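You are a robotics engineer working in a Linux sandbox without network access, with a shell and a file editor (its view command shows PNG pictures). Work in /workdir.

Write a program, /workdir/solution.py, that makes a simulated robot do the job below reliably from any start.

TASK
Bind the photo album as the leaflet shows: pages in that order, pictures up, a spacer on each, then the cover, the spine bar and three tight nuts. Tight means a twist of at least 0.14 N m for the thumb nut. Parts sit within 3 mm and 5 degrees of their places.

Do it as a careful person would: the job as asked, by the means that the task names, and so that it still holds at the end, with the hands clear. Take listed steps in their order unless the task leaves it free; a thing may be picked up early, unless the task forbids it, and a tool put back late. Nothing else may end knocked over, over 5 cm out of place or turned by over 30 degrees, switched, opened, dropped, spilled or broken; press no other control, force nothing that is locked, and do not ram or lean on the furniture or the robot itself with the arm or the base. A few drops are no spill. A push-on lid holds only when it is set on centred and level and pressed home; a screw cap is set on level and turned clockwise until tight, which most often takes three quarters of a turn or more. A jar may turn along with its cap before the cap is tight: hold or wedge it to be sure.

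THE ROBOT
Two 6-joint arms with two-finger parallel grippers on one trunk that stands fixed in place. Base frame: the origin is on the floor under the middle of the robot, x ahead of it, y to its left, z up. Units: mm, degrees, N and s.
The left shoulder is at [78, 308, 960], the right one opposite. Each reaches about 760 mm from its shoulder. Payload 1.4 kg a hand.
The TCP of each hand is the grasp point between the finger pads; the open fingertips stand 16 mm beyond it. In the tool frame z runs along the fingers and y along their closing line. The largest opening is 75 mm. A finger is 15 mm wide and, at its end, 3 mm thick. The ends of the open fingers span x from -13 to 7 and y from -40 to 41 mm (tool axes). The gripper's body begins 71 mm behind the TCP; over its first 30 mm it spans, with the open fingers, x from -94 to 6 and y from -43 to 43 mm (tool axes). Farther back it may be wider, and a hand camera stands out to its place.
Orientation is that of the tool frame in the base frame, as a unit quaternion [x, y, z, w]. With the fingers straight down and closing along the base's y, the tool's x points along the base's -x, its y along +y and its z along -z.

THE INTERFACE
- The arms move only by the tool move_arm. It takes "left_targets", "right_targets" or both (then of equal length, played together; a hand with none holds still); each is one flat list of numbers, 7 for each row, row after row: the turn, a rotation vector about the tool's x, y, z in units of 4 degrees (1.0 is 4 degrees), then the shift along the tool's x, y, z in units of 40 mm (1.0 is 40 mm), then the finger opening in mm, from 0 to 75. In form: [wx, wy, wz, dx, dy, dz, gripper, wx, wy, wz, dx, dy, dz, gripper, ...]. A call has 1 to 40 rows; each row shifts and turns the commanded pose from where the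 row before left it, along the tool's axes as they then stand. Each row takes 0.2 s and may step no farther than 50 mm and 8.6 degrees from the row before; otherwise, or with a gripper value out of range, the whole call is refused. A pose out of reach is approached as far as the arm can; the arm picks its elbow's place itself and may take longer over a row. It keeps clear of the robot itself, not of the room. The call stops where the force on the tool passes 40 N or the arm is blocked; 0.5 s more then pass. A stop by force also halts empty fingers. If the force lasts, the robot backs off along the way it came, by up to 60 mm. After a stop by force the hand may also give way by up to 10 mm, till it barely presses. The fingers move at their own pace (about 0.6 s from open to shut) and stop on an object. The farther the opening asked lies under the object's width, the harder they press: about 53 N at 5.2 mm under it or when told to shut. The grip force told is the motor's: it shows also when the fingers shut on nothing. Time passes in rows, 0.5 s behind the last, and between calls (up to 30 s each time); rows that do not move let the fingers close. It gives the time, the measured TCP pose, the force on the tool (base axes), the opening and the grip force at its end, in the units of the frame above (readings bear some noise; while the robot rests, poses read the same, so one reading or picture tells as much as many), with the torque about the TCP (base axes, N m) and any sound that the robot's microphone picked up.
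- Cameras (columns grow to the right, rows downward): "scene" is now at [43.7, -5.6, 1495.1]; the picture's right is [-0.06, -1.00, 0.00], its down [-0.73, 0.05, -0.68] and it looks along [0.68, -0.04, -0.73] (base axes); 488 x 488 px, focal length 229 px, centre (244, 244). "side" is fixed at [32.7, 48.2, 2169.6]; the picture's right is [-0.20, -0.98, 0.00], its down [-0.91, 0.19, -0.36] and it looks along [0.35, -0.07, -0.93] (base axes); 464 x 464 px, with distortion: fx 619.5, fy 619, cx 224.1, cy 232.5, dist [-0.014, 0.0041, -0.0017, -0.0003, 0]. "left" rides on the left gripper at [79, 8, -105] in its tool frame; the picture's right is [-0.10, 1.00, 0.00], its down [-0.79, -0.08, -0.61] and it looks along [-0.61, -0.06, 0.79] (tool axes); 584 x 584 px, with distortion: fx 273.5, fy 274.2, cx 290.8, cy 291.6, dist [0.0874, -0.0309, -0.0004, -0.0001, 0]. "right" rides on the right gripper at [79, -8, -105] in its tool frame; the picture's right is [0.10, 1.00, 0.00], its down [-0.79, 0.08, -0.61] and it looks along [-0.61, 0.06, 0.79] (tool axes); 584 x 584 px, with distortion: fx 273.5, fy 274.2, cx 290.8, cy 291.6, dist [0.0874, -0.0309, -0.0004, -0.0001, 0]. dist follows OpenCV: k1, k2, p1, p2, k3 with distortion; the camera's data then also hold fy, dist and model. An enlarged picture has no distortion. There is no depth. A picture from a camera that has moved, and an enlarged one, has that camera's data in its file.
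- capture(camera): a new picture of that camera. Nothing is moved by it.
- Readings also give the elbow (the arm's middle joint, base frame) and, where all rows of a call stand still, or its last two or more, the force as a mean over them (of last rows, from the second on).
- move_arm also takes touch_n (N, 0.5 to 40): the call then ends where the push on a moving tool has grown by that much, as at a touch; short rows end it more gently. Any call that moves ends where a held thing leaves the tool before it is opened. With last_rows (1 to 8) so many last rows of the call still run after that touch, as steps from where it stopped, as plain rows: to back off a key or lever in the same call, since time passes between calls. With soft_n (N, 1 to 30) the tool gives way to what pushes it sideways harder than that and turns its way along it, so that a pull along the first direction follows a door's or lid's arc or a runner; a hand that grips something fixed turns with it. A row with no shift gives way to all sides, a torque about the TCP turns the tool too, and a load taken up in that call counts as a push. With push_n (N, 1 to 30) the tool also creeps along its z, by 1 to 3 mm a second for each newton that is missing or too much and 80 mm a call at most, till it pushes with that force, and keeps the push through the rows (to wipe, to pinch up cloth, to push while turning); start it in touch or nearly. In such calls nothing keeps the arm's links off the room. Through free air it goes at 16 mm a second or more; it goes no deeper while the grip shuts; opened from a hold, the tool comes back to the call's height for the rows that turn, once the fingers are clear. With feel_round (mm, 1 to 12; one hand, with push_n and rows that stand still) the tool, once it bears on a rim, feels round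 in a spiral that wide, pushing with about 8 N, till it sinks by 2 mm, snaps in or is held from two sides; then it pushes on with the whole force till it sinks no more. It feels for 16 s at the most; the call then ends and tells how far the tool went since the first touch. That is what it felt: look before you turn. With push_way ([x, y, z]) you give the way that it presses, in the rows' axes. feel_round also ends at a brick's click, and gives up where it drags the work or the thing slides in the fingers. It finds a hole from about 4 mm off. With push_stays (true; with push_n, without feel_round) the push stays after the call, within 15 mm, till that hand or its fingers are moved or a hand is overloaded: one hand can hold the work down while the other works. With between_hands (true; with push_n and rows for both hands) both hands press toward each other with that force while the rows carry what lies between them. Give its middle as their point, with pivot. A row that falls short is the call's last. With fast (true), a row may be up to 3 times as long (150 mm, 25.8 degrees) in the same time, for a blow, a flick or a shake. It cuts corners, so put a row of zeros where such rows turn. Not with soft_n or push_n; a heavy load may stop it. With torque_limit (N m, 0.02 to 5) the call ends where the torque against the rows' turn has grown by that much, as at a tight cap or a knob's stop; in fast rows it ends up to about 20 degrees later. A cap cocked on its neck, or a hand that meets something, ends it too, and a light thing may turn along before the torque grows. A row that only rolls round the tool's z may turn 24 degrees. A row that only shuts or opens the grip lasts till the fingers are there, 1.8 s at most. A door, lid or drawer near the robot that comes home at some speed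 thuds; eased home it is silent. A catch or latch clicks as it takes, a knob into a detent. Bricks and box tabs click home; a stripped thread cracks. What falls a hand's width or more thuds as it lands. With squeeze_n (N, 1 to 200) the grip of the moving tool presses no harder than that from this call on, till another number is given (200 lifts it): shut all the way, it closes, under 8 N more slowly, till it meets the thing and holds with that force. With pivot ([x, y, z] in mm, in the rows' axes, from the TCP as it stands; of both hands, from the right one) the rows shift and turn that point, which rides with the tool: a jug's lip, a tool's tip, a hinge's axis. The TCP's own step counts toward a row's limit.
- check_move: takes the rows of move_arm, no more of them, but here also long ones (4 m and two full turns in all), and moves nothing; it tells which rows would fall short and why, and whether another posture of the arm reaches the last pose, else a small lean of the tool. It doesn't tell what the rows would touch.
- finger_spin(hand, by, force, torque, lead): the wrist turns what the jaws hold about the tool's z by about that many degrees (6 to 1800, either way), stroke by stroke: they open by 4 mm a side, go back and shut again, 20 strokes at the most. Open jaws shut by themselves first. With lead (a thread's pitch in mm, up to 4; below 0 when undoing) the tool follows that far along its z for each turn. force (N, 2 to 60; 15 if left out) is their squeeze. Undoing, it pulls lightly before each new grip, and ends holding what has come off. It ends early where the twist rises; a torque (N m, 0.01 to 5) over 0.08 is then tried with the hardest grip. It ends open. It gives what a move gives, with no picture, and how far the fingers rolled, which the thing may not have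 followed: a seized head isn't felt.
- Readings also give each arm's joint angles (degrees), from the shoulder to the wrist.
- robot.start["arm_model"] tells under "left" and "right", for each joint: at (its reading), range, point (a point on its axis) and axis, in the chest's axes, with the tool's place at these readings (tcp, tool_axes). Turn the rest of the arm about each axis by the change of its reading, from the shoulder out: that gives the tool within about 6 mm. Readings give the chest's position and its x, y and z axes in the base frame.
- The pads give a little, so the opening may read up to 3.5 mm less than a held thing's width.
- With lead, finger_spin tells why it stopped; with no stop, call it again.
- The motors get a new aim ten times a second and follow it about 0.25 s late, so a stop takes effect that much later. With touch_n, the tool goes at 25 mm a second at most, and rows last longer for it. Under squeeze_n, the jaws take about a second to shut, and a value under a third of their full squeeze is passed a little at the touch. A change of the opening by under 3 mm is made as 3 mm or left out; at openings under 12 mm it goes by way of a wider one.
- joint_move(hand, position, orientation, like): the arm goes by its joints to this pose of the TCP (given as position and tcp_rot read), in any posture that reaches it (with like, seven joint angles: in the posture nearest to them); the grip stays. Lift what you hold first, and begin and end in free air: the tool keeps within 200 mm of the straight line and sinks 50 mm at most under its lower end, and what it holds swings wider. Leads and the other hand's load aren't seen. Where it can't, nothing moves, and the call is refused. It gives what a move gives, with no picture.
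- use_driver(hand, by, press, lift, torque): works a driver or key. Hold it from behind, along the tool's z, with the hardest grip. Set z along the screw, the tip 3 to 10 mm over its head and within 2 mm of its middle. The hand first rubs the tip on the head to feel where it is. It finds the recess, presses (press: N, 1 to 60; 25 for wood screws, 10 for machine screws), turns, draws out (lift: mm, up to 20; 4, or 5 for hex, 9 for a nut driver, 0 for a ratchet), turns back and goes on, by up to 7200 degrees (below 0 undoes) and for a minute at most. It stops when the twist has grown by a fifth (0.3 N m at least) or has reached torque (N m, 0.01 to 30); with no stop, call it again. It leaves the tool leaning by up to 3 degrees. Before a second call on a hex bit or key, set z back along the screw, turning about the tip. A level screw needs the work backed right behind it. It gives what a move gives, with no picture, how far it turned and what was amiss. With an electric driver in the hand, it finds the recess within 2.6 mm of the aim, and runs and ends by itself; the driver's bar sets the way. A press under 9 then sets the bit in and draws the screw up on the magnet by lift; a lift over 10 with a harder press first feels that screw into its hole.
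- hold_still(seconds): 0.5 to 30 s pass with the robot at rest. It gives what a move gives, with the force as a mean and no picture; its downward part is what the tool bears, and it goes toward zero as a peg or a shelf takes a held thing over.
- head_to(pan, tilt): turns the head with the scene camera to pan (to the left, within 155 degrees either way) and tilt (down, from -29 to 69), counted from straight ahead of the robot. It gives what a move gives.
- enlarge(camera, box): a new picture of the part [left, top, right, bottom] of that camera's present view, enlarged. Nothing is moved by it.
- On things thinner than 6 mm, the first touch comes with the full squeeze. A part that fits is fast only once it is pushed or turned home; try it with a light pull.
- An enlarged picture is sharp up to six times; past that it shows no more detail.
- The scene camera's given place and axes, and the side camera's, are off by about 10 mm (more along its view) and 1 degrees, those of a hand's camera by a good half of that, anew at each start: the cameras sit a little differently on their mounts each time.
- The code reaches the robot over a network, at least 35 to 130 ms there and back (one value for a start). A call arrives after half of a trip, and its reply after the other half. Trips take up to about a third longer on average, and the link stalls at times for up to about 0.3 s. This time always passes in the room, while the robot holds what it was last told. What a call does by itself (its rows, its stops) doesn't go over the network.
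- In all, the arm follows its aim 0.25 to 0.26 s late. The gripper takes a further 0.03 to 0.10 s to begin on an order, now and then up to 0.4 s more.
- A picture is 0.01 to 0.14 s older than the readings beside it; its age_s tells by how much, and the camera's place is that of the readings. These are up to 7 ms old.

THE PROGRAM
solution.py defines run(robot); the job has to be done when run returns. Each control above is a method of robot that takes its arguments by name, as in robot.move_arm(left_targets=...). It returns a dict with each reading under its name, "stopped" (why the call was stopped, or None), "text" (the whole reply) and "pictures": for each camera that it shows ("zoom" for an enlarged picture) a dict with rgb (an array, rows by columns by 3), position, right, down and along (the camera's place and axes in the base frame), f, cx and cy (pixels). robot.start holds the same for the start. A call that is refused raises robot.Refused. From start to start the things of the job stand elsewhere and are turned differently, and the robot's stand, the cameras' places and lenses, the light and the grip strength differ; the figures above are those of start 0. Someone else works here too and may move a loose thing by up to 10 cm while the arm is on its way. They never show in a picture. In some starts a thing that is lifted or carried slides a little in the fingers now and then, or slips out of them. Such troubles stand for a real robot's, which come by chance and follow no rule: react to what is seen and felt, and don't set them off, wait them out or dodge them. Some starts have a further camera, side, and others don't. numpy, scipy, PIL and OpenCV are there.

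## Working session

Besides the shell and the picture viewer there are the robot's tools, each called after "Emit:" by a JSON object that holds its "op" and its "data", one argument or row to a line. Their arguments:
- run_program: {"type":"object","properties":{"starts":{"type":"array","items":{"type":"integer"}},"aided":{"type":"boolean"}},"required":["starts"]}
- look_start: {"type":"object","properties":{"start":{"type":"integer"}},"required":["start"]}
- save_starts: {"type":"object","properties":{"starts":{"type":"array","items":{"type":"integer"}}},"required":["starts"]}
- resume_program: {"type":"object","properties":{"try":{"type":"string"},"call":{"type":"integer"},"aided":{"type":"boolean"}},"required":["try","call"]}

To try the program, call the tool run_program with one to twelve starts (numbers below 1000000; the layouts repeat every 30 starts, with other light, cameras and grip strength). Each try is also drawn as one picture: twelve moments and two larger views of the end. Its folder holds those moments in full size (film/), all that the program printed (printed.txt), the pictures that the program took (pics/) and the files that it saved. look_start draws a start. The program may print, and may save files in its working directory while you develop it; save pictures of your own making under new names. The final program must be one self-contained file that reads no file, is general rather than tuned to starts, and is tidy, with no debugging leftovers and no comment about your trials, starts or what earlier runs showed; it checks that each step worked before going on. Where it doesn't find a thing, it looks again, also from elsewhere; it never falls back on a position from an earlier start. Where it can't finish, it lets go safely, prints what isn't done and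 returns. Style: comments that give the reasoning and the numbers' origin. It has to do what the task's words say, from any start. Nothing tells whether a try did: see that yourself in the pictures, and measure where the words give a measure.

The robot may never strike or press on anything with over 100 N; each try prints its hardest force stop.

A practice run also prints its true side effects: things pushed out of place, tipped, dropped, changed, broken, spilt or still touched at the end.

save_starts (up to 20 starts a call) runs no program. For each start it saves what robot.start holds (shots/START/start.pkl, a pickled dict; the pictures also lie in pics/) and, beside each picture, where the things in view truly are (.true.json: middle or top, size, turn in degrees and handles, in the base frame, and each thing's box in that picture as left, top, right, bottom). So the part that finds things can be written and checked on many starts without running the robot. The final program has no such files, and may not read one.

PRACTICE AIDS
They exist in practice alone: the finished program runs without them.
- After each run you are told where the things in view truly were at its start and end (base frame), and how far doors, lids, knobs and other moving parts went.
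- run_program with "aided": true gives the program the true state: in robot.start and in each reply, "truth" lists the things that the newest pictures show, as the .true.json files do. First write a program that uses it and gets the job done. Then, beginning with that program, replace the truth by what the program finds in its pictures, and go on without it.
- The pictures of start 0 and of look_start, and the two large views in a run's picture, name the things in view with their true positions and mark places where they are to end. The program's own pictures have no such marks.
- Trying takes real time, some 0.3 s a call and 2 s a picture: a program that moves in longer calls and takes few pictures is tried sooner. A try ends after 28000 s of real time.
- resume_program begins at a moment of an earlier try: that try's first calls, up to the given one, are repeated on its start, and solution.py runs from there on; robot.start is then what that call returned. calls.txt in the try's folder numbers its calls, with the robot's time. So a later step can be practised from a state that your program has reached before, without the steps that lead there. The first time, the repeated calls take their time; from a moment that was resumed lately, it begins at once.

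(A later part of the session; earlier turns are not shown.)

```bash
cd /workdir; cat src/f_bench.py src/g_survey.py
```

```text
# ---------------------------------------------------------------- the bench

SEEN = 0.3      # a fit to a thing that is there finds more than this share of its edges, and chance less


class Camera:
    def __init__(self, robot, name):
        self.robot, self.name = robot, name
        self.lens = View(robot.start['pictures'][name], np.eye(4))

    def view(self, T, points=None, margin=15.0):
        """A new picture from the pose T; with points, enlarged to show them and `margin` mm around."""
        if points is None:
            return View(self.robot.capture(camera=self.name)['pictures'][self.name], T)
        size, points = self.lens.size, apply(inv(T), np.atleast_2d(points))
        pad = (margin * self.lens.f[0] / np.linalg.norm(points, axis=1))[:, None]
        u = self.lens.px(points)
        low, high = np.clip((u - pad).min(0), 0, size), np.clip((u + pad).max(0), 0, size)
        half = max((high - low).max() / 2, size / 14)
        middle = np.clip((low + high) / 2, half, size - half)
        box = [float(v) for v in (*(middle - half), *(middle + half))]
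        return View(self.robot.enlarge(camera=self.name, box=box)['pictures']['zoom'], T)


class Bench:
    """The robot and all that it knows of the things before it."""

    def __init__(self, robot):
        self.robot = robot
        self.left, self.right = self.arms = Arm(robot, 'left'), Arm(robot, 'right')
        self.cameras = {name: Camera(robot, name) for name in ('scene', 'left', 'right')}
        self.head = np.eye(4)      # the scene camera's pose; the head keeps still between surveys
        self.fixtures = {}         # what stays where it is, by name
        self.parts = []            # what is to be moved
        self.stack = []            # the parts that are on the posts, from the bottom up
        self.mounted = {}          # the nuts that are on the posts, by the post's number
        self.marks = {}            # the things by which a hand's camera tells where it is

    def other(self, arm):
        return self.right if arm is self.left else self.left

    @property
    def height(self):
        """The top of the stack at the posts."""
        return sum(part.thickness for part in self.stack)

    @property
    def loose_nuts(self):
        return [part for part in self.parts if part.shape is NUT and part not in self.mounted.values()]

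    def things(self, but=()):
        return [part.thing for part in (*self.fixtures.values(), *self.parts) if part not in but]

    # ---- looking

    def look(self, arm=None, points=None, margin=15.0):
        """A view of an arm's camera, or of the scene camera, that knows what may be in its way."""
        if arm:
            arm.refresh()
            view = self.cameras[arm.side].view(arm.hand @ arm.mount, points, margin)
        else:
            view = self.cameras['scene'].view(self.head, points, margin)
        view.screens = self.things()
        view.balls = np.vstack([one.balls(seen_by_own=one is arm) for one in self.arms])
        return view

    def fix(self, arm, view, trust=1.0, slack=0.0):
        """Learns from the marks in a view of the arm's camera where the hand truly is; tells whether it could."""
        hand, spread, marks = arm.hand, arm.doubt() + slack, list(self.marks.values())
        view.screens = self.things(but=marks)
        fit = align([view], [mark.thing for mark in marks], hand[:3, 3], spread, rounds=1 + (spread[3, 3] > 2) + (spread[0, 0] > 1))
        log('  fix', arm.side, round(fit.quality, 2), offset(hand, inv(fit.move) @ hand), np.diag(fit.spread) ** .5)  # dev
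        dump('fix', view, [(m.shape, fit.move @ m.T) for m in marks])  # dev
        if fit.quality > 0.4:
            arm.learn(inv(fit.move) @ hand, fit.spread / trust ** 2)
            carry([view], arm.hand @ inv(hand))
        view.screens = self.things()
        return fit.quality > 0.4

    def locate(self, views, parts, spread, centre=None, rounds=1, loose=False):
        """Corrects the poses of parts, as one rigid body, if the views show them; gives the fit's quality.

        A loose part may have slid or been shifted: unless it fits well, it is sought four times as far off too."""
        for view in views:
            view.screens = self.things(but=parts)
        things = [part.thing for part in parts]
        centre = np.mean([part.middle for part in parts], 0) if centre is None else centre
        fit = align(views, things, centre, spread, rounds)
        if loose and fit.quality < 0.65:
            farther = align(views, things, centre, 16 * spread, rounds + 2)
            if farther.quality > fit.quality + 0.1: log('  FARTHER', fit.quality, farther.quality)  # dev
            fit = farther if farther.quality > fit.quality + 0.1 else fit
        log('  locate', parts[0].name, np.array(fit.qualities), offset(shift(*centre), fit.move @ shift(*centre)), np.diag(fit.spread) ** .5)  # dev
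        for view in views: dump('loc', view, [(p.shape, fit.move @ p.T) for p in parts])  # dev
        if fit.quality > SEEN:
            for part in parts:
                part.T = fit.move @ part.T
            for arm in self.arms:
                if arm.held in parts:
                    arm.take(arm.held)
        return fit.quality

    # ---- moving

    def surroundings(self, arm, but=()):
        """Gives a function that tells how far the arm, at given joint angles, keeps from everything."""
        boxes = [(inv(T), spans) for shape, T in self.things([arm.held, *but]) for spans in shape.boxes]
        frames, spans = map(np.array, zip(*boxes))
        other = self.other(arm).balls()
        load = apply(arm.held.in_hand, arm.held.shape.skin()) if arm.held not in (None, *but) else np.zeros((0, 3))

        def clearance(q, opening=None):
            balls = np.vstack([arm.balls(q, opening), np.c_[apply(arm.links(q)[0], load), np.ones(len(load))]])
            P = balls[:, :3] @ frames[:, :3, :3].transpose(0, 2, 1) + frames[:, None, :3, 3]
            outside = np.maximum(spans[:, None, :, 0] - P, P - spans[:, None, :, 1])
            to_boxes = np.linalg.norm(np.maximum(outside, 0), axis=2) + np.minimum(outside.max(2), 0)
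            to_arm = cdist(other[:, :3], balls[:, :3]) - other[:, 3:] - 10
            return (np.minimum(to_boxes.min(0), to_arm.min(0)) - balls[:, 3]).min()

        return clearance

    def route(self, arm, goal):
        """A short path of joint angles to a goal that keeps 25 mm from everything, except near its ends."""
        clearance = self.surroundings(arm)
        ends = [(q, clearance(q)) for q in (arm.goal, goal)]

        def distance(a, b):      # roughly how far any point of the hand travels, in mm
            return np.linalg.norm((a - b) * (9, 9, 7, 4, 4, 2.5))

        def spare(q):
            return clearance(q) - min(25, *(c - 1 + 0.1 * distance(q, end) for end, c in ends))

        def free(a, b):
            s = 0.0
            while s < 1:
                room = spare(a + s * (b - a))
                if room < 0:
                    return False
                s += max(room, 8) / max(distance(a, b), 1)
            return True

        random = np.random.default_rng(0)
        low, high = arm.chain.low + 4, arm.chain.high - 4
        paths = [[arm.goal, goal]]
        for _ in range(1500):
            shares = np.sort(random.uniform(size=random.integers(1, 3)))
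            vias = [arm.goal + s * (goal - arm.goal) + random.normal(size=6) * random.uniform(3, 30) for s in shares]
            paths.append([arm.goal, *np.clip(vias, low, high), goal])
        for path in sorted(paths, key=lambda path: sum(map(distance, path, path[1:]))):
            if all(spare(q) > 0 for q in path[1:-1]) and all(map(free, path, path[1:])):
                return path[1:]
        raise Trouble(f'the {arm.side} arm finds no free way')

    def travel(self, arm, goal):
        """Brings the hand round all things to a pose, or the arm to given joint angles."""
        goal = arm.posture(goal) if np.ndim(goal) == 2 else np.asarray(goal, float)
        if arm.margin(goal) < 0:
            raise Trouble(f'the {arm.side} arm cannot reach far enough')
        arm.follow(self.route(arm, goal))

    def park(self, arm):
        """Takes an arm out of the scene camera's view of the table."""
        if abs(arm.goal - arm.parked).max() > 1:
            self.travel(arm, arm.parked)


# ---------------------------------------------------------------- the survey

def find_jig(bench, pan, tilt):
    """Turns the head and founds the world's frame on the jig; tells whether it was found."""
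    bench.robot.head_to(pan=pan, tilt=tilt)
    camera, claimed = bench.cameras['scene'], camera_pose(bench.robot.capture(camera='scene')['pictures']['scene'])
    tiles = [camera.view(claimed, (410, y, 750), 270) for y in (-360, 40, 440)]
    pattern = flat_pattern(((-130, 11.5), (-85.5, 85.5)), ((-137, 20.6), (-94.6, 94.6)))
    # The jig's top is sought on several levels round that of a work table, 780 mm over the floor.
    found = [search(tiles, pattern, z, (250, -350), (750, 350), np.arange(-20, 21, 2.0))[0] for z in range(740, 821, 20)]
    head = inv(max(found, key=lambda item: item[0])[1]) @ claimed
    view = camera.view(head, JIG.skin())
    fit = align([view], [(JIG, np.eye(4))], (-60, 0, 0), doubt(1.2, (12, 6, 15)), rounds=2)
    log('jig', [round(float(f[0]), 2) for f in found], round(fit.quality, 2))  # dev
    if fit.quality < 0.55:
        return False
    bench.head = inv(fit.move) @ head
    # The robot stands level as the jig does; only the camera's claimed place and heading are used.
    base = pose(p=bench.head[:3, 3]) @ turn(z=heading(bench.head @ inv(claimed))) @ pose(p=-claimed[:3, 3])
    for arm in bench.arms:
        arm.base = base
    bench.fixtures = {name: Part(name, shape, T) for name, shape, T in (
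        ('jig', JIG, np.eye(4)), ('room', ROOM, np.eye(4)), ('trunk', TRUNK, base))}
    bench.marks = {'jig': bench.fixtures['jig']}
    return True


def table_views(bench):
    return [bench.look(points=apply(bench.left.base, (410, y, 750)), margin=270) for y in (-360, 40, 440)]


def tint(view, points):
    """The mean colour of a view at these points, on a logarithmic scale."""
    return np.median(sample(view.log, view.px(points)), axis=0)


def strip_poses(tiles, levels, low, high, headings):
    """The poses of the upper faces of all that looks like a strip on these levels, the most like one first."""
    def pierced(T):      # the gaps between the strips have their outline too, but no holes
        view = max(tiles, key=lambda view: -abs(view.px(T[:3, 3]) - view.size / 2).max())
        holes = apply(T, POSTS)
        return np.linalg.norm(tint(view, holes) - tint(view, np.vstack([holes + d * T[:3, 1] for d in (-8, 8)])))

    pattern, poses = flat_pattern(((-11, 11), (-85, 85))), []
    found = [item for z in levels for item in search(tiles, pattern, z, low, high, headings)[:30]]
    for _, T in sorted(found, key=lambda item: -item[0] * min(pierced(item[1]), 0.5)):
        if all(gap(T, other)[0] > 30 for other in poses):
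            poses.append(T)
    return poses


def find_strips(bench, tiles):
    """The six spacers and the spine bar on their rails, or None."""
    poses = strip_poses(tiles, [RAILS + 3], (-300, 100), (150, 650), np.arange(-120, -59, 2.0))[:7]
    strips = [Part('spacer', SPACER, T @ shift(z=-3)) for T in sorted(poses, key=lambda T: T[1, 3])]
    view = bench.look(points=np.vstack([strip.skin for strip in strips]))
    # Brass is far poorer in blue than the spacers' card.
    bar = max(strips, key=lambda strip: tint(view, apply(strip.T, POSTS / 2 + (5, 0, 3))) @ (1, 0, -1))
    bar.name, bar.shape = 'spine bar', BAR
    if len(strips) < 7 or min(bench.locate([view], [strip], doubt((0.1, 0.1, 1), (2, 2, 0.2))) for strip in strips) < 0.4:
        return None
    middle = np.mean([strip.middle for strip in strips], 0)
    bench.fixtures['rails'] = Part('rails', STRIP_RACK, shift(*middle[:2]) @ turn(z=heading(bar.T) + 90))
    return strips


def find_sheets(bench, tiles):
    """The seven sheets that stand in their rack, each with the colour of its upper edge, or None."""
    slots = [shift(y=k * SLOT_PITCH) for k in range(-3, 4)]
    comb = flat_pattern(*[((-85, 85), (slot[1, 3] - 2.5, slot[1, 3] + 2.5)) for slot in slots])
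    found = search(tiles, comb, PAGE_TOPS, (-300, -600), (150, -100), np.arange(-30, 31, 2.0))
    view = bench.look(points=apply(found[0][1], PAGE_RACK.skin() * (1, 1.3, 1) + (0, 0, 50)), margin=40)
    # The comb fits nearly as well one slot aside, but then one of its sheets is not there.
    racks = []
    for _, T in found[:3]:
        bench.parts = [Part('page', PAGE, T @ slot @ STANDING) for slot in slots]
        bench.locate([view], bench.parts, doubt((0.3, 0.3, 1), (3, 3, 0.5)))
        qualities = [bench.locate([view], [sheet], doubt((1, 0.1, 0.3), (1, 1, 0.2))) for sheet in bench.parts]
        racks.append((min(qualities), T, bench.parts))
    quality, rack, sheets = max(racks, key=lambda item: item[0])
    if quality < 0.35:
        return None
    bench.fixtures['rack'] = Part('rack', PAGE_RACK, rack)
    for sheet in sheets:
        sheet.colour = tint(view, apply(sheet.T, np.linspace((-126, -80, 5), (-126, 80, 5), 40)))
    cover = min(sheets, key=lambda sheet: sheet.colour.mean())
    cover.name, cover.shape = 'cover', COVER
    log([(s.name, s.colour) for s in sheets])  # dev
    dump('rack', view, [s.thing for s in sheets])  # dev
    return sheets


def find_nuts(bench, tiles):
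    """All that looks like a nut on the table, the most like one first."""
    X = level(TABLE + 10, (-334, -600), (150, 620), 2.0)
    image, shown = redraw(tiles, X)
    arms = np.vstack([arm.balls() for arm in bench.arms])
    covered = hidden(X.reshape(-1, 3), tiles[0].eye, bench.things(), arms).reshape(shown.shape)
    shown &= ~ndimage.binary_dilation(covered)
    # In green less blue, wood lies 0.5 over the table and brass, even in the shade, 0.7 to 1.5.
    yellow = image @ (0, 1, -1)
    brass = np.clip((yellow - np.median(yellow[shown])) / 0.4 - 1, 0, 1) * shown
    score = ndimage.gaussian_filter(brass, 2.5) - 2 * ndimage.gaussian_filter(brass, 10)
    peaks = np.argwhere((score == ndimage.maximum_filter(score, 9)) & (score > 0.15))
    log('nuts', [(X[tuple(p)][:2], round(score[tuple(p)], 2)) for p in sorted(peaks, key=lambda p: -score[tuple(p)])])  # dev
    return [Part('nut', NUT, shift(*X[i, j, :2], TABLE)) for i, j in sorted(peaks, key=lambda p: -score[tuple(p)])]


def read_leaflet(bench, pages):
    """The pages in the order of the leaflet's steps, or None."""
    def on_panels(*points):
        return PANELS[:, None] + np.c_[points, np.zeros(len(points))]

    drawn, blank = on_panels((25, 40), (50, 48), (75, 38), (50, 22)), on_panels((5, 55), (8, 10), (95, 10), (96, 60))
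    view = bench.look(points=[(x, y, z) for x, z in ((40, TABLE), (380, 230)) for y in (-380, 380)], margin=0)
    light = cv2.GaussianBlur(view.log.mean(2), (0, 0), 1.5)
    # The leaflet stands where each of its twelve drawings is darker than the paper round it.
    places = np.array(list(itertools.product(range(30, 300, 6), range(-250, 251, 6), [TABLE + 2])))
    found = []
    for angle in range(-30, 31, 2):
        dark, bright = (sample(light, view.px(apply(turn(z=angle) @ PROPPED, points) + places[:, None, None]))
                        for points in (drawn, blank))
        score = np.tanh(3 * (bright.min(2) - dark.mean(2))).mean(1)
        found.append((score.max(), shift(*places[score.argmax()]) @ turn(z=angle) @ PROPPED))
    score, T = max(found, key=lambda item: item[0])
    leaflet = bench.fixtures['leaflet'] = Part('leaflet', LEAFLET, T)
    view = bench.look(points=apply(T, LEAFLET.skin()))
    if score < 0.5 or bench.locate([view], [leaflet], doubt((0.2, 0.5, 1.5), (4, 4, 0.5)), rounds=2) < 0.4:
        return None
    # Steps 2 to 7 each add a page, whose colour shows left and right of its photo.
    rims = on_panels(*np.linspace((17.5, 38), (25, 49.5), 8), *np.linspace((75, 33), (82, 44), 8))
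    printed = [tint(view, apply(leaflet.T, rims[k])) - tint(view, apply(leaflet.T, blank[k])) for k in range(1, 7)]

    def hues(colours):      # free of brightness and of the light's own colour
        colours = np.array(colours) - np.mean(colours, axis=0)
        colours -= colours.mean(1, keepdims=True)
        return colours / colours.std()

    misfit = cdist(hues(printed), hues([page.colour for page in pages]))
    steps, order = linear_sum_assignment(misfit ** 2)
    log('leaflet', round(score, 2), leaflet.T[:3, 3], round(heading(leaflet.T)) + 90, order, misfit[steps, order], np.sort(misfit, 1)[:, 1])  # dev
    return [pages[k] for k in order] if misfit[steps, order].max() < 1 else None


def clear_view(bench):
    """Parks each arm as far aside as the room allows, and gives the views of the table."""
    for arm in bench.arms:
        clearance = bench.surroundings(arm)
        arm.parked = max((aside(swing) for swing in range(45, 19, -5)), key=lambda q: min(clearance(q, 75), 45))
        bench.park(arm)
    return table_views(bench)


def survey(bench):
    """Finds the jig and the parts, and gives these in the order in which they go on the posts."""
    for arm in bench.arms:
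        arm.follow([arm.parked])
    for pan, tilt in ((0, 55), (12, 48), (-12, 60)):
        bench.parts = []
        tiles = find_jig(bench, pan, tilt) and clear_view(bench)
        strips = tiles and find_strips(bench, tiles)
        sheets = strips and find_sheets(bench, tiles)
        pages = sheets and read_leaflet(bench, [sheet for sheet in sheets if sheet.shape is PAGE])
        if pages:
            bench.parts = strips + sheets
            spacers = [strip for strip in strips if strip.shape is SPACER]
            last = [part for shape in (COVER, BAR) for part in bench.parts if part.shape is shape]
            return [*itertools.chain(*zip(pages, spacers)), *last]
    raise Trouble('the jig, the parts or the leaflet cannot be made out')


def seat_camera(bench, arm):
    """Measures by the outline of its own fingers how the camera sits on the hand; tells whether it could."""
    view = bench.look(arm, apply(arm.hand, (0, 0, -10)), margin=55)
    view.T, view.screens, view.balls = arm.mount, [], view.balls[:0]
    fit = align([view], [(finger_shape(arm.opening), np.eye(4))], arm.mount[:3, 3], doubt(0.6, 6), rounds=2)
    log('mount', arm.side, round(fit.quality, 2), offset(arm.mount, inv(fit.move) @ arm.mount))  # dev
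    dump('fingers', view, [(finger_shape(arm.opening), fit.move)])  # dev
    if fit.quality > 0.5:
        arm.mount = inv(fit.move) @ arm.mount
    return fit.quality > 0.5


def calibrate(bench, arm):
    """Begins to learn the arm's errors, by looking at the jig from three sides."""
    high = [(35, 30, (-140, 70, 190)), (30, 35, (-110, 70, 200)), (35, 10, (-140, 10, 180))]
    low = [(35, 60, (-60, 110, 130)), (40, 25, (-150, 40, 110)), (40, 40, (-130, 90, 120))]
    seated, fixes = False, 0
    while fixes < 3:
        # Before its first fix the hand may be 40 mm off: it stays high, and the picture is not enlarged.
        viewpoints = low if fixes else high
        if not viewpoints:
            raise Trouble(f'the {arm.side} camera does not make out its fingers and the jig')
        lean, swing, (x, y, z) = viewpoints.pop(0)
        q = arm.posture(shift(x, y * arm.sign, z) @ turn(z=-swing * arm.sign) @ leaning(lean))
        if arm.margin(q) > 2:
            bench.travel(arm, q)
            seated = seated or seat_camera(bench, arm)
            if seated and (fixes or bench.fix(arm, bench.look(arm), trust=0.15)):
                fixes += bench.fix(arm, bench.look(arm, JIG.skin(), margin=20))
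    bench.park(arm)


def spot_nuts(bench, views, arm=None):
    """Adds to the parts what looks like a nut in these views and still does so when it is enlarged."""
    for nut in find_nuts(bench, views)[:6]:
        known = [part for part in bench.parts if part.shape is NUT]
        if len(known) < 3 and all(gap(nut.T, other.T)[0] > 18 for other in known):
            view = bench.look(arm, nut.middle, margin=30)
            if bench.locate([view], [nut], doubt(0.01, (3, 3, 0.1)), rounds=2) > 0.35:
                bench.parts.append(nut)
    return sum(part.shape is NUT for part in bench.parts)


def seek_nuts(bench):
    """Finds the loose nuts anew; the hands look where the head cannot, as under the album."""
    bench.parts = [part for part in bench.parts if part not in bench.loose_nuts]
    found = spot_nuts(bench, table_views(bench))
    for arm, lean, swing, at in ((bench.left, 35, -20, (-165, 20, 25)), (bench.right, 35, 20, (-165, -20, 25)),
                                 (bench.left, 45, -60, (20, 110, 110))):
        hand = shift(*at) @ turn(z=swing) @ leaning(lean)
        if found < 3 and arm.margin(arm.posture(hand)) > 0:
            bench.travel(arm, hand)
            view = bench.look(arm)
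            bench.fix(arm, view)
            found = spot_nuts(bench, [view], arm)
            bench.park(arm)
    log('NUTS', [part.T[:3, 3] for part in bench.parts if part.shape is NUT])  # dev
    if found < 3:
        raise Trouble(f'only {found} of the three nuts can be found')


def seek_part(bench, part):
    """Finds a part anew: a sheet in its slot, a strip anywhere on the rails or on the table."""
    poses = [part.home]
    if part.shape in STRIPS:
        others = [other for other in bench.parts if other.shape in STRIPS and other is not part]
        found = strip_poses(table_views(bench), np.add((RAILS, TABLE), part.thickness), (-334, -600), (200, 650), np.arange(-180, 0, 2.0))
        poses = [T @ shift(z=-part.thickness) for T in found if all(gap(T, other.T)[0] > 20 for other in others)][:5]
    for part.T in poses:
        view = bench.look(points=part.skin, margin=30)
        if bench.locate([view], [part], doubt((0.5, 0.5, 1.5), (3, 3, 0.5)), rounds=2) > 0.55:
            return
    part.T = part.home
    raise Trouble(f'the {part.name} cannot be found where a hand could take it')
```

```bash
cd /workdir; cat src/h_stack.py src/j_run.py src/dev.py src/x2.py
```

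```text
# ---------------------------------------------------------------- stacking
# The left hand puts all parts on the posts. From the front no hand gets low enough, as the wrist
# would meet the robot's base plate; so it comes from the left and holds a sheet by its side edge.
# The right hand draws each sheet from the rack by its fore-edge and hands it over.

FORE_EDGE = shift(-121, -50, 2.5) @ turn(z=-26) @ axes(X_AXIS, UP)
MEETING = shift(600, 0, 1080) @ turn(z=46)      # in the base frame; both arms are far from their limits


class Way(NamedTuple):
    """How a part goes down the posts: the hand's pose on it, its own slant, and the opening that lets it go."""
    grip: np.ndarray
    slant: np.ndarray
    opening: float
    retreat: np.ndarray      # the hand's last move, in the tool's axes

    def at(self, height):
        """The part's pose with its lowest hole at this height."""
        return shift(z=height - apply(self.slant, POSTS)[:, 2].min()) @ self.slant


def ways(part):
    """The ways to hold a part, the plainest first; a slant spares the arm, but narrows the holes."""
    if part.shape in STRIPS:
        # By the long edges, with the fingertips between the rails. The holes are 1.3 mm wider than the
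        # posts, and half of that is left at a slant of 10 degrees for a spacer and of 5 for the bar.
        rolls = [(0, 0), (0, 5), (4, 7), (8, 8), (10, 10)] if part.shape is SPACER else [(0, 0), (5, 1), (10, 2), (13, 3), (15, 4)]
        return [Way(shift(0, -24, part.thickness + 8) @ turn(z=90) @ turn(x=roll) @ leaning(lean),
                    turn(y=-slant) @ turn(z=180), 33, shift(z=-45)) for roll, slant in rolls for lean in (35, 42)]
    slants = [(0, 2), (4, 2), (4, 3), (6, 3.5)] + [(9, 3.5), (12, 4)] * (part.shape is PAGE)
    return [Way(shift(x, 77, 2.5) @ turn(z=swing) @ axes(X_AXIS, -UP), turn(x=roll) @ turn(y=tilt), 14, shift(z=-35))
            for tilt, roll in slants for x in (-35, -24) for swing in (-66, -72, -78)]


def best_way(bench, part):
    """The plainest way that keeps the left arm well within its limits and off the things round it."""
    arm = bench.left
    clearance = bench.surroundings(arm, but=[part])

    def merit(way):
        low = way.at(np.clip(bench.height + 12, 25, TIP - 9)) @ way.grip
        q = arm.posture(low)
        postures = [q] + [arm.solve(T, q) for T in (way.at(TIP + 28) @ way.grip, low @ way.retreat)]
        tight = [q]
        if part.shape in STRIPS:
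            tight.append(arm.posture(part.T @ way.grip))
            postures += [tight[1], arm.posture(shift(z=50) @ part.T @ way.grip)]
        ease = min(AMPLE, *map(arm.ease, postures))
        return ease if ease < 0 else min(ease, *(clearance(q, way.opening) + 6 for q in tight))

    way = max(ways(part), key=merit)
    log('way', part.name, way.grip[:3, 3], rotvec(inv(turn(z=90) @ leaning(0))[:3, :3] @ way.grip[:3, :3]) if part.shape in STRIPS else round(heading(way.grip)), rotvec((way.slant @ turn(z=180 * (part.shape in STRIPS)))[:3, :3]), round(merit(way), 1))  # dev
    return way


def grasp(arm, part, grip, approach, squeeze):
    """Brings the open fingers along a straight approach to their place on a part, and shuts them."""
    target = part.T @ grip
    target = shift(z=max(TABLE - apply(target, (4, 0, 16))[2], 0)) @ target      # the fingertips stay over the table
    near = shift(*approach * 0.55) @ target
    arm.line(near)
    arm.home_in(near, within=1.5)
    arm.line(target, step=8)
    arm.home_in(target, within=1.2)
    log('at grasp', offset(target, arm.hand), arm.force)  # dev
    arm.shut(squeeze)
    log('shut', arm.opening, arm.reply[arm.side + '_grip_force'], offset(target, arm.hand), arm.force)  # dev
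    if not arm.grips(part):
        raise Trouble(f'the {arm.side} hand has missed the {part.name}')


def fetch(bench, arm, part, grip):
    """Takes a sheet out of the rack, or a strip off the rails."""
    sheet = part.shape not in STRIPS
    approach = -50 * (part.T @ grip)[:3, 2] if sheet else 50 * UP
    arm.grip = 26.0 if sheet else 37.0      # well clear of the part and of its neighbours
    neighbours = [other for other in bench.parts if other not in bench.stack and gap(other.T, part.T)[0] < 100]
    bench.travel(arm, shift(*approach) @ part.T @ grip)
    view = bench.look(arm, part.skin, margin=40)
    bench.locate([view], neighbours, arm.doubt() + doubt(0.5, 3), centre=arm.hand[:3, 3], rounds=2)
    if bench.locate([view], [part], doubt(0.4, 1), loose=True) < (0.22 if sheet else 0.45):
        raise Trouble(f'the {part.name} is not where it was')
    # A sheet hangs far out of the fingers and needs their full grip; a strip of card would buckle under it.
    grasp(arm, part, grip, approach, 200 if sheet else 15)
    arm.take(part)
    if sheet:
        # Up past the dividers, then swung forward in its own plane till it is over the other sheets' tabs.
        swung = part.T @ motion(np.r_[0, 0, -40, 0, 0, 0], grip[:3, 3])
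        rise = PAGE_TOPS + 35 - apply(swung, part.shape.skin())[:, 2].min()
        arm.line(shift(-30, 0, 70) @ arm.hand, shift(-60, 0, rise) @ swung @ inv(part.in_hand), step=10)
    else:
        arm.line(shift(*approach) @ arm.hand, step=10)
    log('lifted', arm.opening, arm.force)  # dev


def hand_over(bench, part):
    """Passes a sheet from the right hand to the left one, each finding it in a picture first."""
    giver, taker, grip = bench.right, bench.left, part.way.grip
    bench.travel(giver, giver.base @ MEETING @ inv(part.in_hand))
    scene = bench.look(points=part.skin, margin=30)
    bench.locate([scene], [part], giver.doubt() + doubt((1, 1, 3), 3), centre=giver.hand[:3, 3], rounds=3, loose=True)
    approach = -50 * (part.T @ grip)[:3, 2]
    taker.grip = 30.0
    bench.travel(taker, shift(*approach) @ part.T @ grip)
    giver.refresh()
    own = bench.look(taker, part.skin, margin=10)
    if bench.locate([own], [part], taker.doubt() + doubt(0.4, 2), centre=taker.hand[:3, 3], rounds=2, loose=True) < SEEN:
        raise Trouble(f'the left camera does not make out the {part.name}')
    grasp(taker, part, grip, approach, 200)
    taker.take(part)
    giver.open(30)
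    taker.refresh()
    giver.line(giver.hand @ shift(z=-50))
    bench.park(giver)


def measure(bench, arm, spread):
    """Measures the held part against the jig, with the hand's camera and the head's at once."""
    part = arm.held
    own = bench.look(arm, np.vstack([JIG.skin(), part.skin]), margin=5)
    bench.fix(arm, own)
    scene = bench.look(points=part.skin, margin=25)
    if bench.locate([own, scene], [part], spread, centre=arm.hand[:3, 3], rounds=2, loose=True) < SEEN:
        raise Trouble(f'the {part.name} cannot be made out in the hand')


def on_posts(part):
    """Whether all three holes are round posts, below their chamfers."""
    holes = apply(part.T, POSTS)
    return -5 < holes[:, 2].max() < TIP - 2.5 and cdist(holes[:, :2], POSTS[:, :2]).min(1).max() < 3.5


def work_in(arm, part):
    """Bears lightly on the posts' tips and steers the holes over them until all three have sunk in.

    The arm gives about 4 mm to a newton, so an aim 5 mm too deep is a light push, under which the
    part still slides on the tips. The aim wanders a little, as the measurement may be 0.5 mm off."""
    push = np.zeros(6)
    arm.rebase()
    for k in range(16):
        heights = apply(part.T, POSTS)[:, 2]
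        log('   in', k, offset(part.way.at(heights.min()), part.T), heights, arm.force)  # dev
        if heights.max() < TIP - 4:
            return
        place = part.way.at(min(heights.min(), TIP) - 5)
        wander = 0.25 * np.sqrt(k) * np.array([0, 0, 0, np.cos(2.4 * k), np.sin(2.4 * k), 0])
        if k:
            push += (offset(part.T, place) + wander) * (0, 0, 0.7, 0.9, 0.9, 0)
            push = np.clip(push, -8, 8) * (1, 1, 0.9, 1, 1, 1)
        arm.line(motion(push, place[:3, 3]) @ place @ inv(part.in_hand), step=20)


def thread(bench, part):
    """Brings the part in the left hand down over the posts and lets it go."""
    arm, way = bench.left, part.way

    def hand(height):
        return way.at(height) @ inv(part.in_hand)

    def report(tag):  # dev
        log(tag, 'holes', (apply(part.T, POSTS) - apply(way.at(0), POSTS) * (1, 1, 0)).ravel(), 'F', arm.force, 'q', arm.q.round(), 'open', arm.opening)  # dev

    bench.travel(arm, hand(TIP + 28))
    measure(bench, arm, doubt(1.5, 3))
    report('high')  # dev
    for _ in range(3):
        # On a steady way down no joint turns back, so their friction keeps its sense.
        for height in (16, 8):
            arm.rebase()
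            arm.line(hand(TIP + height), step=20)
        measure(bench, arm, doubt(0.4, 1))
        report('hover')  # dev
        if apply(part.T, POSTS)[:, 2].min() > TIP + 5:
            arm.rebase()
            arm.line(hand(TIP + 3), step=20)
        work_in(arm, part)
        measure(bench, arm, doubt(1, 2))
        report('seen')  # dev
        if on_posts(part):
            break
        arm.line(shift(z=20) @ arm.hand, hand(TIP + 25), step=6)
    else:
        raise Trouble(f'the {part.name} does not go on the posts')
    # The part is let go as low as the fingers and the arm allow, and slides down the rest.
    clearance, height = bench.surroundings(arm, but=[part]), apply(part.T, POSTS)[:, 2].min()
    while height > bench.height + 4:
        q = arm.solve(hand(height - 2))
        if min(arm.margin(q), arm.margin(arm.solve(hand(height - 2) @ way.retreat))) < 2 or clearance(q, way.opening) < 2:
            break
        height -= 2
    arm.line(hand(height), step=7)
    report('low %d' % height)  # dev
    arm.open(way.opening)
    part.T = shift(z=bench.height)
    arm.line(arm.hand @ way.retreat, step=8)


def press_home(bench, part):
    """Pushes a part that hangs on the posts down, with the shut fingers between the posts on its high side."""
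    spot = max(apply(part.T, POSTS[::2] / 2 + part.thickness * UP), key=lambda point: point[2])
    reach = best_reach(bench, bench.arms, part, spot, [SCREWING])
    if reach.merit < 0:
        raise Trouble(f'the {part.name} hangs on the posts')
    arm = reach.arm
    arm.grip = 0.0
    bench.travel(arm, reach.posture)
    bench.fix(arm, bench.look(arm, JIG.skin()))
    for height in (spot[2] + 10, bench.height - 12, spot[2] + 45):      # 12 mm too deep is a push of about 3 N
        arm.line(shift(*spot[:2], height) @ turn(z=reach.angle) @ SCREWING, step=6)
    bench.park(arm)


def see_home(bench, part):
    """Makes sure that the part lies flat on the stack, and counts it to that."""
    for margin in (25, 40, 15):
        part.T = shift(z=bench.height)
        view = bench.look(points=part.skin, margin=margin)
        if bench.locate([view], [part], doubt((2, 2, 0.4), (0.4, 0.4, 4)), centre=part.T[:3, 3], rounds=2, loose=True) > 0.4:
            log('placed', part.name, apply(part.T, POSTS)[:, 2] - bench.height)  # dev
            # From above, heights are measured within 4 mm; a part jams only with one end 10 mm high or more.
            if apply(part.T, POSTS)[:, 2].max() < bench.height + 6:
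                part.T = shift(z=bench.height)
                return bench.stack.append(part)
            press_home(bench, part)
    part.T = part.home
    raise Trouble(f'the {part.name} does not lie on the stack')


def stack(bench, part, again):
    """Puts a part on the posts; after a mishap it goes on from wherever the part then is."""
    left, right = bench.arms
    if part not in (left.held, right.held) and not on_posts(part):
        if again:
            seek_part(bench, part)
        part.way = best_way(bench, part)
        if part.shape in STRIPS:
            fetch(bench, left, part, part.way.grip)
        else:
            fetch(bench, right, part, FORE_EDGE)
    if right.held:
        hand_over(bench, part)
    if left.held:
        thread(bench, part)
    bench.park(left)
    see_home(bench, part)
    if part.shape is BAR:      # the album now hides the jig, and its own edges give way as it is clamped
        bench.marks = {k: Part('post', POST_END, shift(*post + bench.height * UP)) for k, post in enumerate(POSTS)}

# ---------------------------------------------------------------- the job

def back_off(bench, arm):
    """Draws a hand out from among the things: a load straight up, and empty fingers the way they came."""
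    if not arm.held:
        arm.open(max(arm.opening, 26 if arm.opening < 10 else ASTRIDE))
    clearance, way = bench.surroundings(arm), UP if arm.held else -arm.hand[:3, 2]
    for _ in range(8):
        farther = shift(*20 * way) @ arm.hand
        if clearance(arm.goal) > 20 or arm.margin(arm.solve(farther)) < 1:
            break
        arm.line(farther, step=8)


def lay_down(bench, arm):
    """Lays what a hand holds on a free part of the table, as flat as the arm allows."""
    part, clearance = arm.held, bench.surroundings(arm)
    grip = inv(part.in_hand)
    level_axis = unit(np.cross(UP, grip[:3, 2]))
    for tilt, x, y, angle in itertools.product((0, 25, 45), (-240, -290, -190), range(-150, 301, 75), range(-180, 180, 30)):
        T = turn(z=angle) @ turn(*tilt * level_axis)
        T = shift(x, y) @ shift(*-apply(T, part.shape.skin()).mean(0) * (1, 1, 0)) @ T
        lowest = apply(T, np.vstack([part.shape.skin(), apply(grip, (4, 0, 16))]))[:, 2].min()
        hand = shift(z=TABLE + 4 - lowest) @ T @ grip
        q = arm.posture(hand)
        if arm.margin(q) > 3 and clearance(q) > 0 and arm.trace([shift(z=40) @ hand], q):
            bench.travel(arm, arm.solve(shift(z=40) @ hand, q))
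            arm.line(shift(z=-4) @ hand, step=8)
            break
    arm.open(arm.opening + 10)
    back_off(bench, arm)


def withdraw(bench, keep=()):
    """After a mishap: draws the hands clear and parks them; a hand with a part of a shape to keep only backs off."""
    for arm in sorted(bench.arms, key=lambda arm: arm.held is not None):
        if arm.held in bench.mounted.values():
            arm.held = None
        if abs(arm.goal - arm.parked).max() > 1 or arm.held:
            back_off(bench, arm)
        if arm.held and arm.held.shape not in keep:
            lay_down(bench, arm)
        if not arm.held:
            bench.park(arm)


def persist(bench, step):
    """Does step(again); after a mishap the hands draw back and it is taken up again, three times at most."""
    for attempt in range(4):
        try:
            if attempt:
                withdraw(bench, keep=(PAGE, COVER, *STRIPS))
            return step(attempt > 0)
        except Trouble as trouble:
            log('TROUBLE', traceback.format_exc())  # dev
            dump('trouble', bench.look())  # dev
            if attempt == 3:
                raise
            print(f'Trying again: {trouble}.')


def bind(bench, to_do):
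    """Does the job, and strikes from the list what is done."""
    order = survey(bench)
    to_do[:1] = [f'{part.name} ({k + 1} of {len(order)} parts)' for k, part in enumerate(order)]
    for arm in bench.arms:
        persist(bench, lambda again: calibrate(bench, arm))
    checkpoint('ready', bench, order)  # dev
    try:
        persist(bench, lambda again: clear_nuts(bench))
    except Trouble as trouble:
        print(f'Going on, though {trouble}.')
        withdraw(bench)
    checkpoint('p0', bench, order)  # dev
    for part in order:
        log('=== PART', len(bench.stack), part.name, 'clock', bench.left.reply['clock'], 'call', _CALLS[0])  # dev
        persist(bench, functools.partial(stack, bench, part))
        checkpoint('p%d' % len(bench.stack), bench, order)  # dev
        to_do.pop(0)
    # As each nut presses the stack together further, all are tried once more at the end.
    for k in (0, 1, 2, 0, 1, 2):
        log('=== NUT', k, 'clock', bench.left.reply['clock'], 'call', _CALLS[0])  # dev
        persist(bench, functools.partial(fasten, bench, k))
        checkpoint('n%d' % (7 - len(to_do)), bench, order)  # dev
        to_do.pop(0)
    dump('end', bench.look(points=JIG.skin(), margin=30), [p.thing for p in bench.mounted.values()])  # dev


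def run(robot):
    bench = Bench(robot)
    to_do = ['all parts', *(f'{what} the {which} nut' for what in ('screwing on', 'checking') for which in ('right', 'middle', 'left'))]
    try:
        bind(bench, to_do)
        print('The album is bound.')
    except (Trouble, robot.Refused) as trouble:
        print(f'Giving up, as {trouble}. Not done: {", ".join(to_do)}.')
        if bench.fixtures:
            with contextlib.suppress(Trouble):
                withdraw(bench)
import builtins, pickle, io, time, traceback, base64, os
np.set_printoptions(precision=2, suppress=True, linewidth=200)
_SEEN = {}; _LOG = open("log.txt", "w"); _N = [0]; _CALLS = [0]; _DUMP = [1]; _T0 = time.time()
def log(*a):
    builtins.print(*a, file=_LOG, flush=True)
def dump(tag, view, things=()):
    _N[0] += 1
    log('    #', _N[0], tag)
    if _DUMP[0]:
        d = dict(rgb=cv2.imencode('.jpg', view.rgb, [cv2.IMWRITE_JPEG_QUALITY, 97, cv2.IMWRITE_JPEG_SAMPLING_FACTOR, cv2.IMWRITE_JPEG_SAMPLING_FACTOR_444])[1], f=view.f, c=view.c, dist=view.dist, T=view.T, balls=view.balls, screens=view.screens, things=list(things), tag=tag)
        open('d%03d.pkl' % _N[0], 'wb').write(freeze(d))
class Proxy:
    def __init__(s, robot): s.r = robot; s.start = robot.start; s.Refused = robot.Refused
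    def __getattr__(s, name):
        def call(**kw):
            _CALLS[0] += 1
            s.last = getattr(s.r, name)(**kw)
            odd = [l for l in s.last.get('text', '').splitlines() if not l.startswith(('clock', 'left_', 'right_', 'chest', 'head ', 'truth', 'Picture'))]
            odd = [l for l in odd if not any(w in l for w in ('times;', 'taken', 'joints allow'))]
            odd = [l for l in odd if _SEEN.setdefault(l[:12], [0]).append(0) or len(_SEEN[l[:12]]) < 4 or 'ound' in l or 'thud' in l or 'click' in l]
            if odd: log('TEXT', _CALLS[0], name, [l[:200] for l in odd])
            return s.last
        return call
def freeze(obj):
    names = {id(v): k for k, v in globals().items() if isinstance(v, (Shape, type)) and getattr(v, '__module__', None) == Shape.__module__}
    class P(pickle.Pickler):
        def persistent_id(s, o):
            if isinstance(o, Proxy): return 'robot'
            if isinstance(o, Camera): return 'camera ' + o.name
            return names.get(id(o))
    b = io.BytesIO(); P(b).dump(obj); return b.getvalue()
def thaw(data, robot=None):
    class U(pickle.Unpickler):
        def persistent_load(s, k):
            if k == 'robot': return robot
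            if k.startswith('camera '): return None
            return globals()[k]
    return U(io.BytesIO(data)).load()
def checkpoint(tag, *state):
    log('CHECKPOINT', tag, 'call', _CALLS[0], 'real', round(time.time() - _T0))
    b = state[0]
    for a in b.arms: a.reply = {k: v for k, v in a.reply.items() if k not in ('pictures', 'truth')}
    lenses = {n: (c.lens.f, c.lens.c, c.lens.dist, c.lens.size) for n, c in b.cameras.items()}
    open('cp_%s.pkl' % tag, 'wb').write(freeze((_CALLS[0], lenses, state)))
def restore(robot):
    _CALLS[0], lenses, state = thaw(base64.b64decode(RESUME), robot)
    b = state[0]
    for n, (f, c, dist, size) in lenses.items():
        cam = Camera.__new__(Camera); cam.robot, cam.name = robot, n
        cam.lens = View(dict(rgb=np.zeros((size, size, 3), np.uint8), f=f[0], fy=f[1], cx=c[0] + .5, cy=c[1] + .5, dist=dist), np.eye(4))
        b.cameras[n] = cam
    return state
_run = run
def run(robot):
    robot = Proxy(robot)
    try:
        _run(robot); log('DONE', 'call', _CALLS[0], 'real', round(time.time() - _T0))
    except Exception:
        log('CRASH', traceback.format_exc()); builtins.print('CRASH')
```

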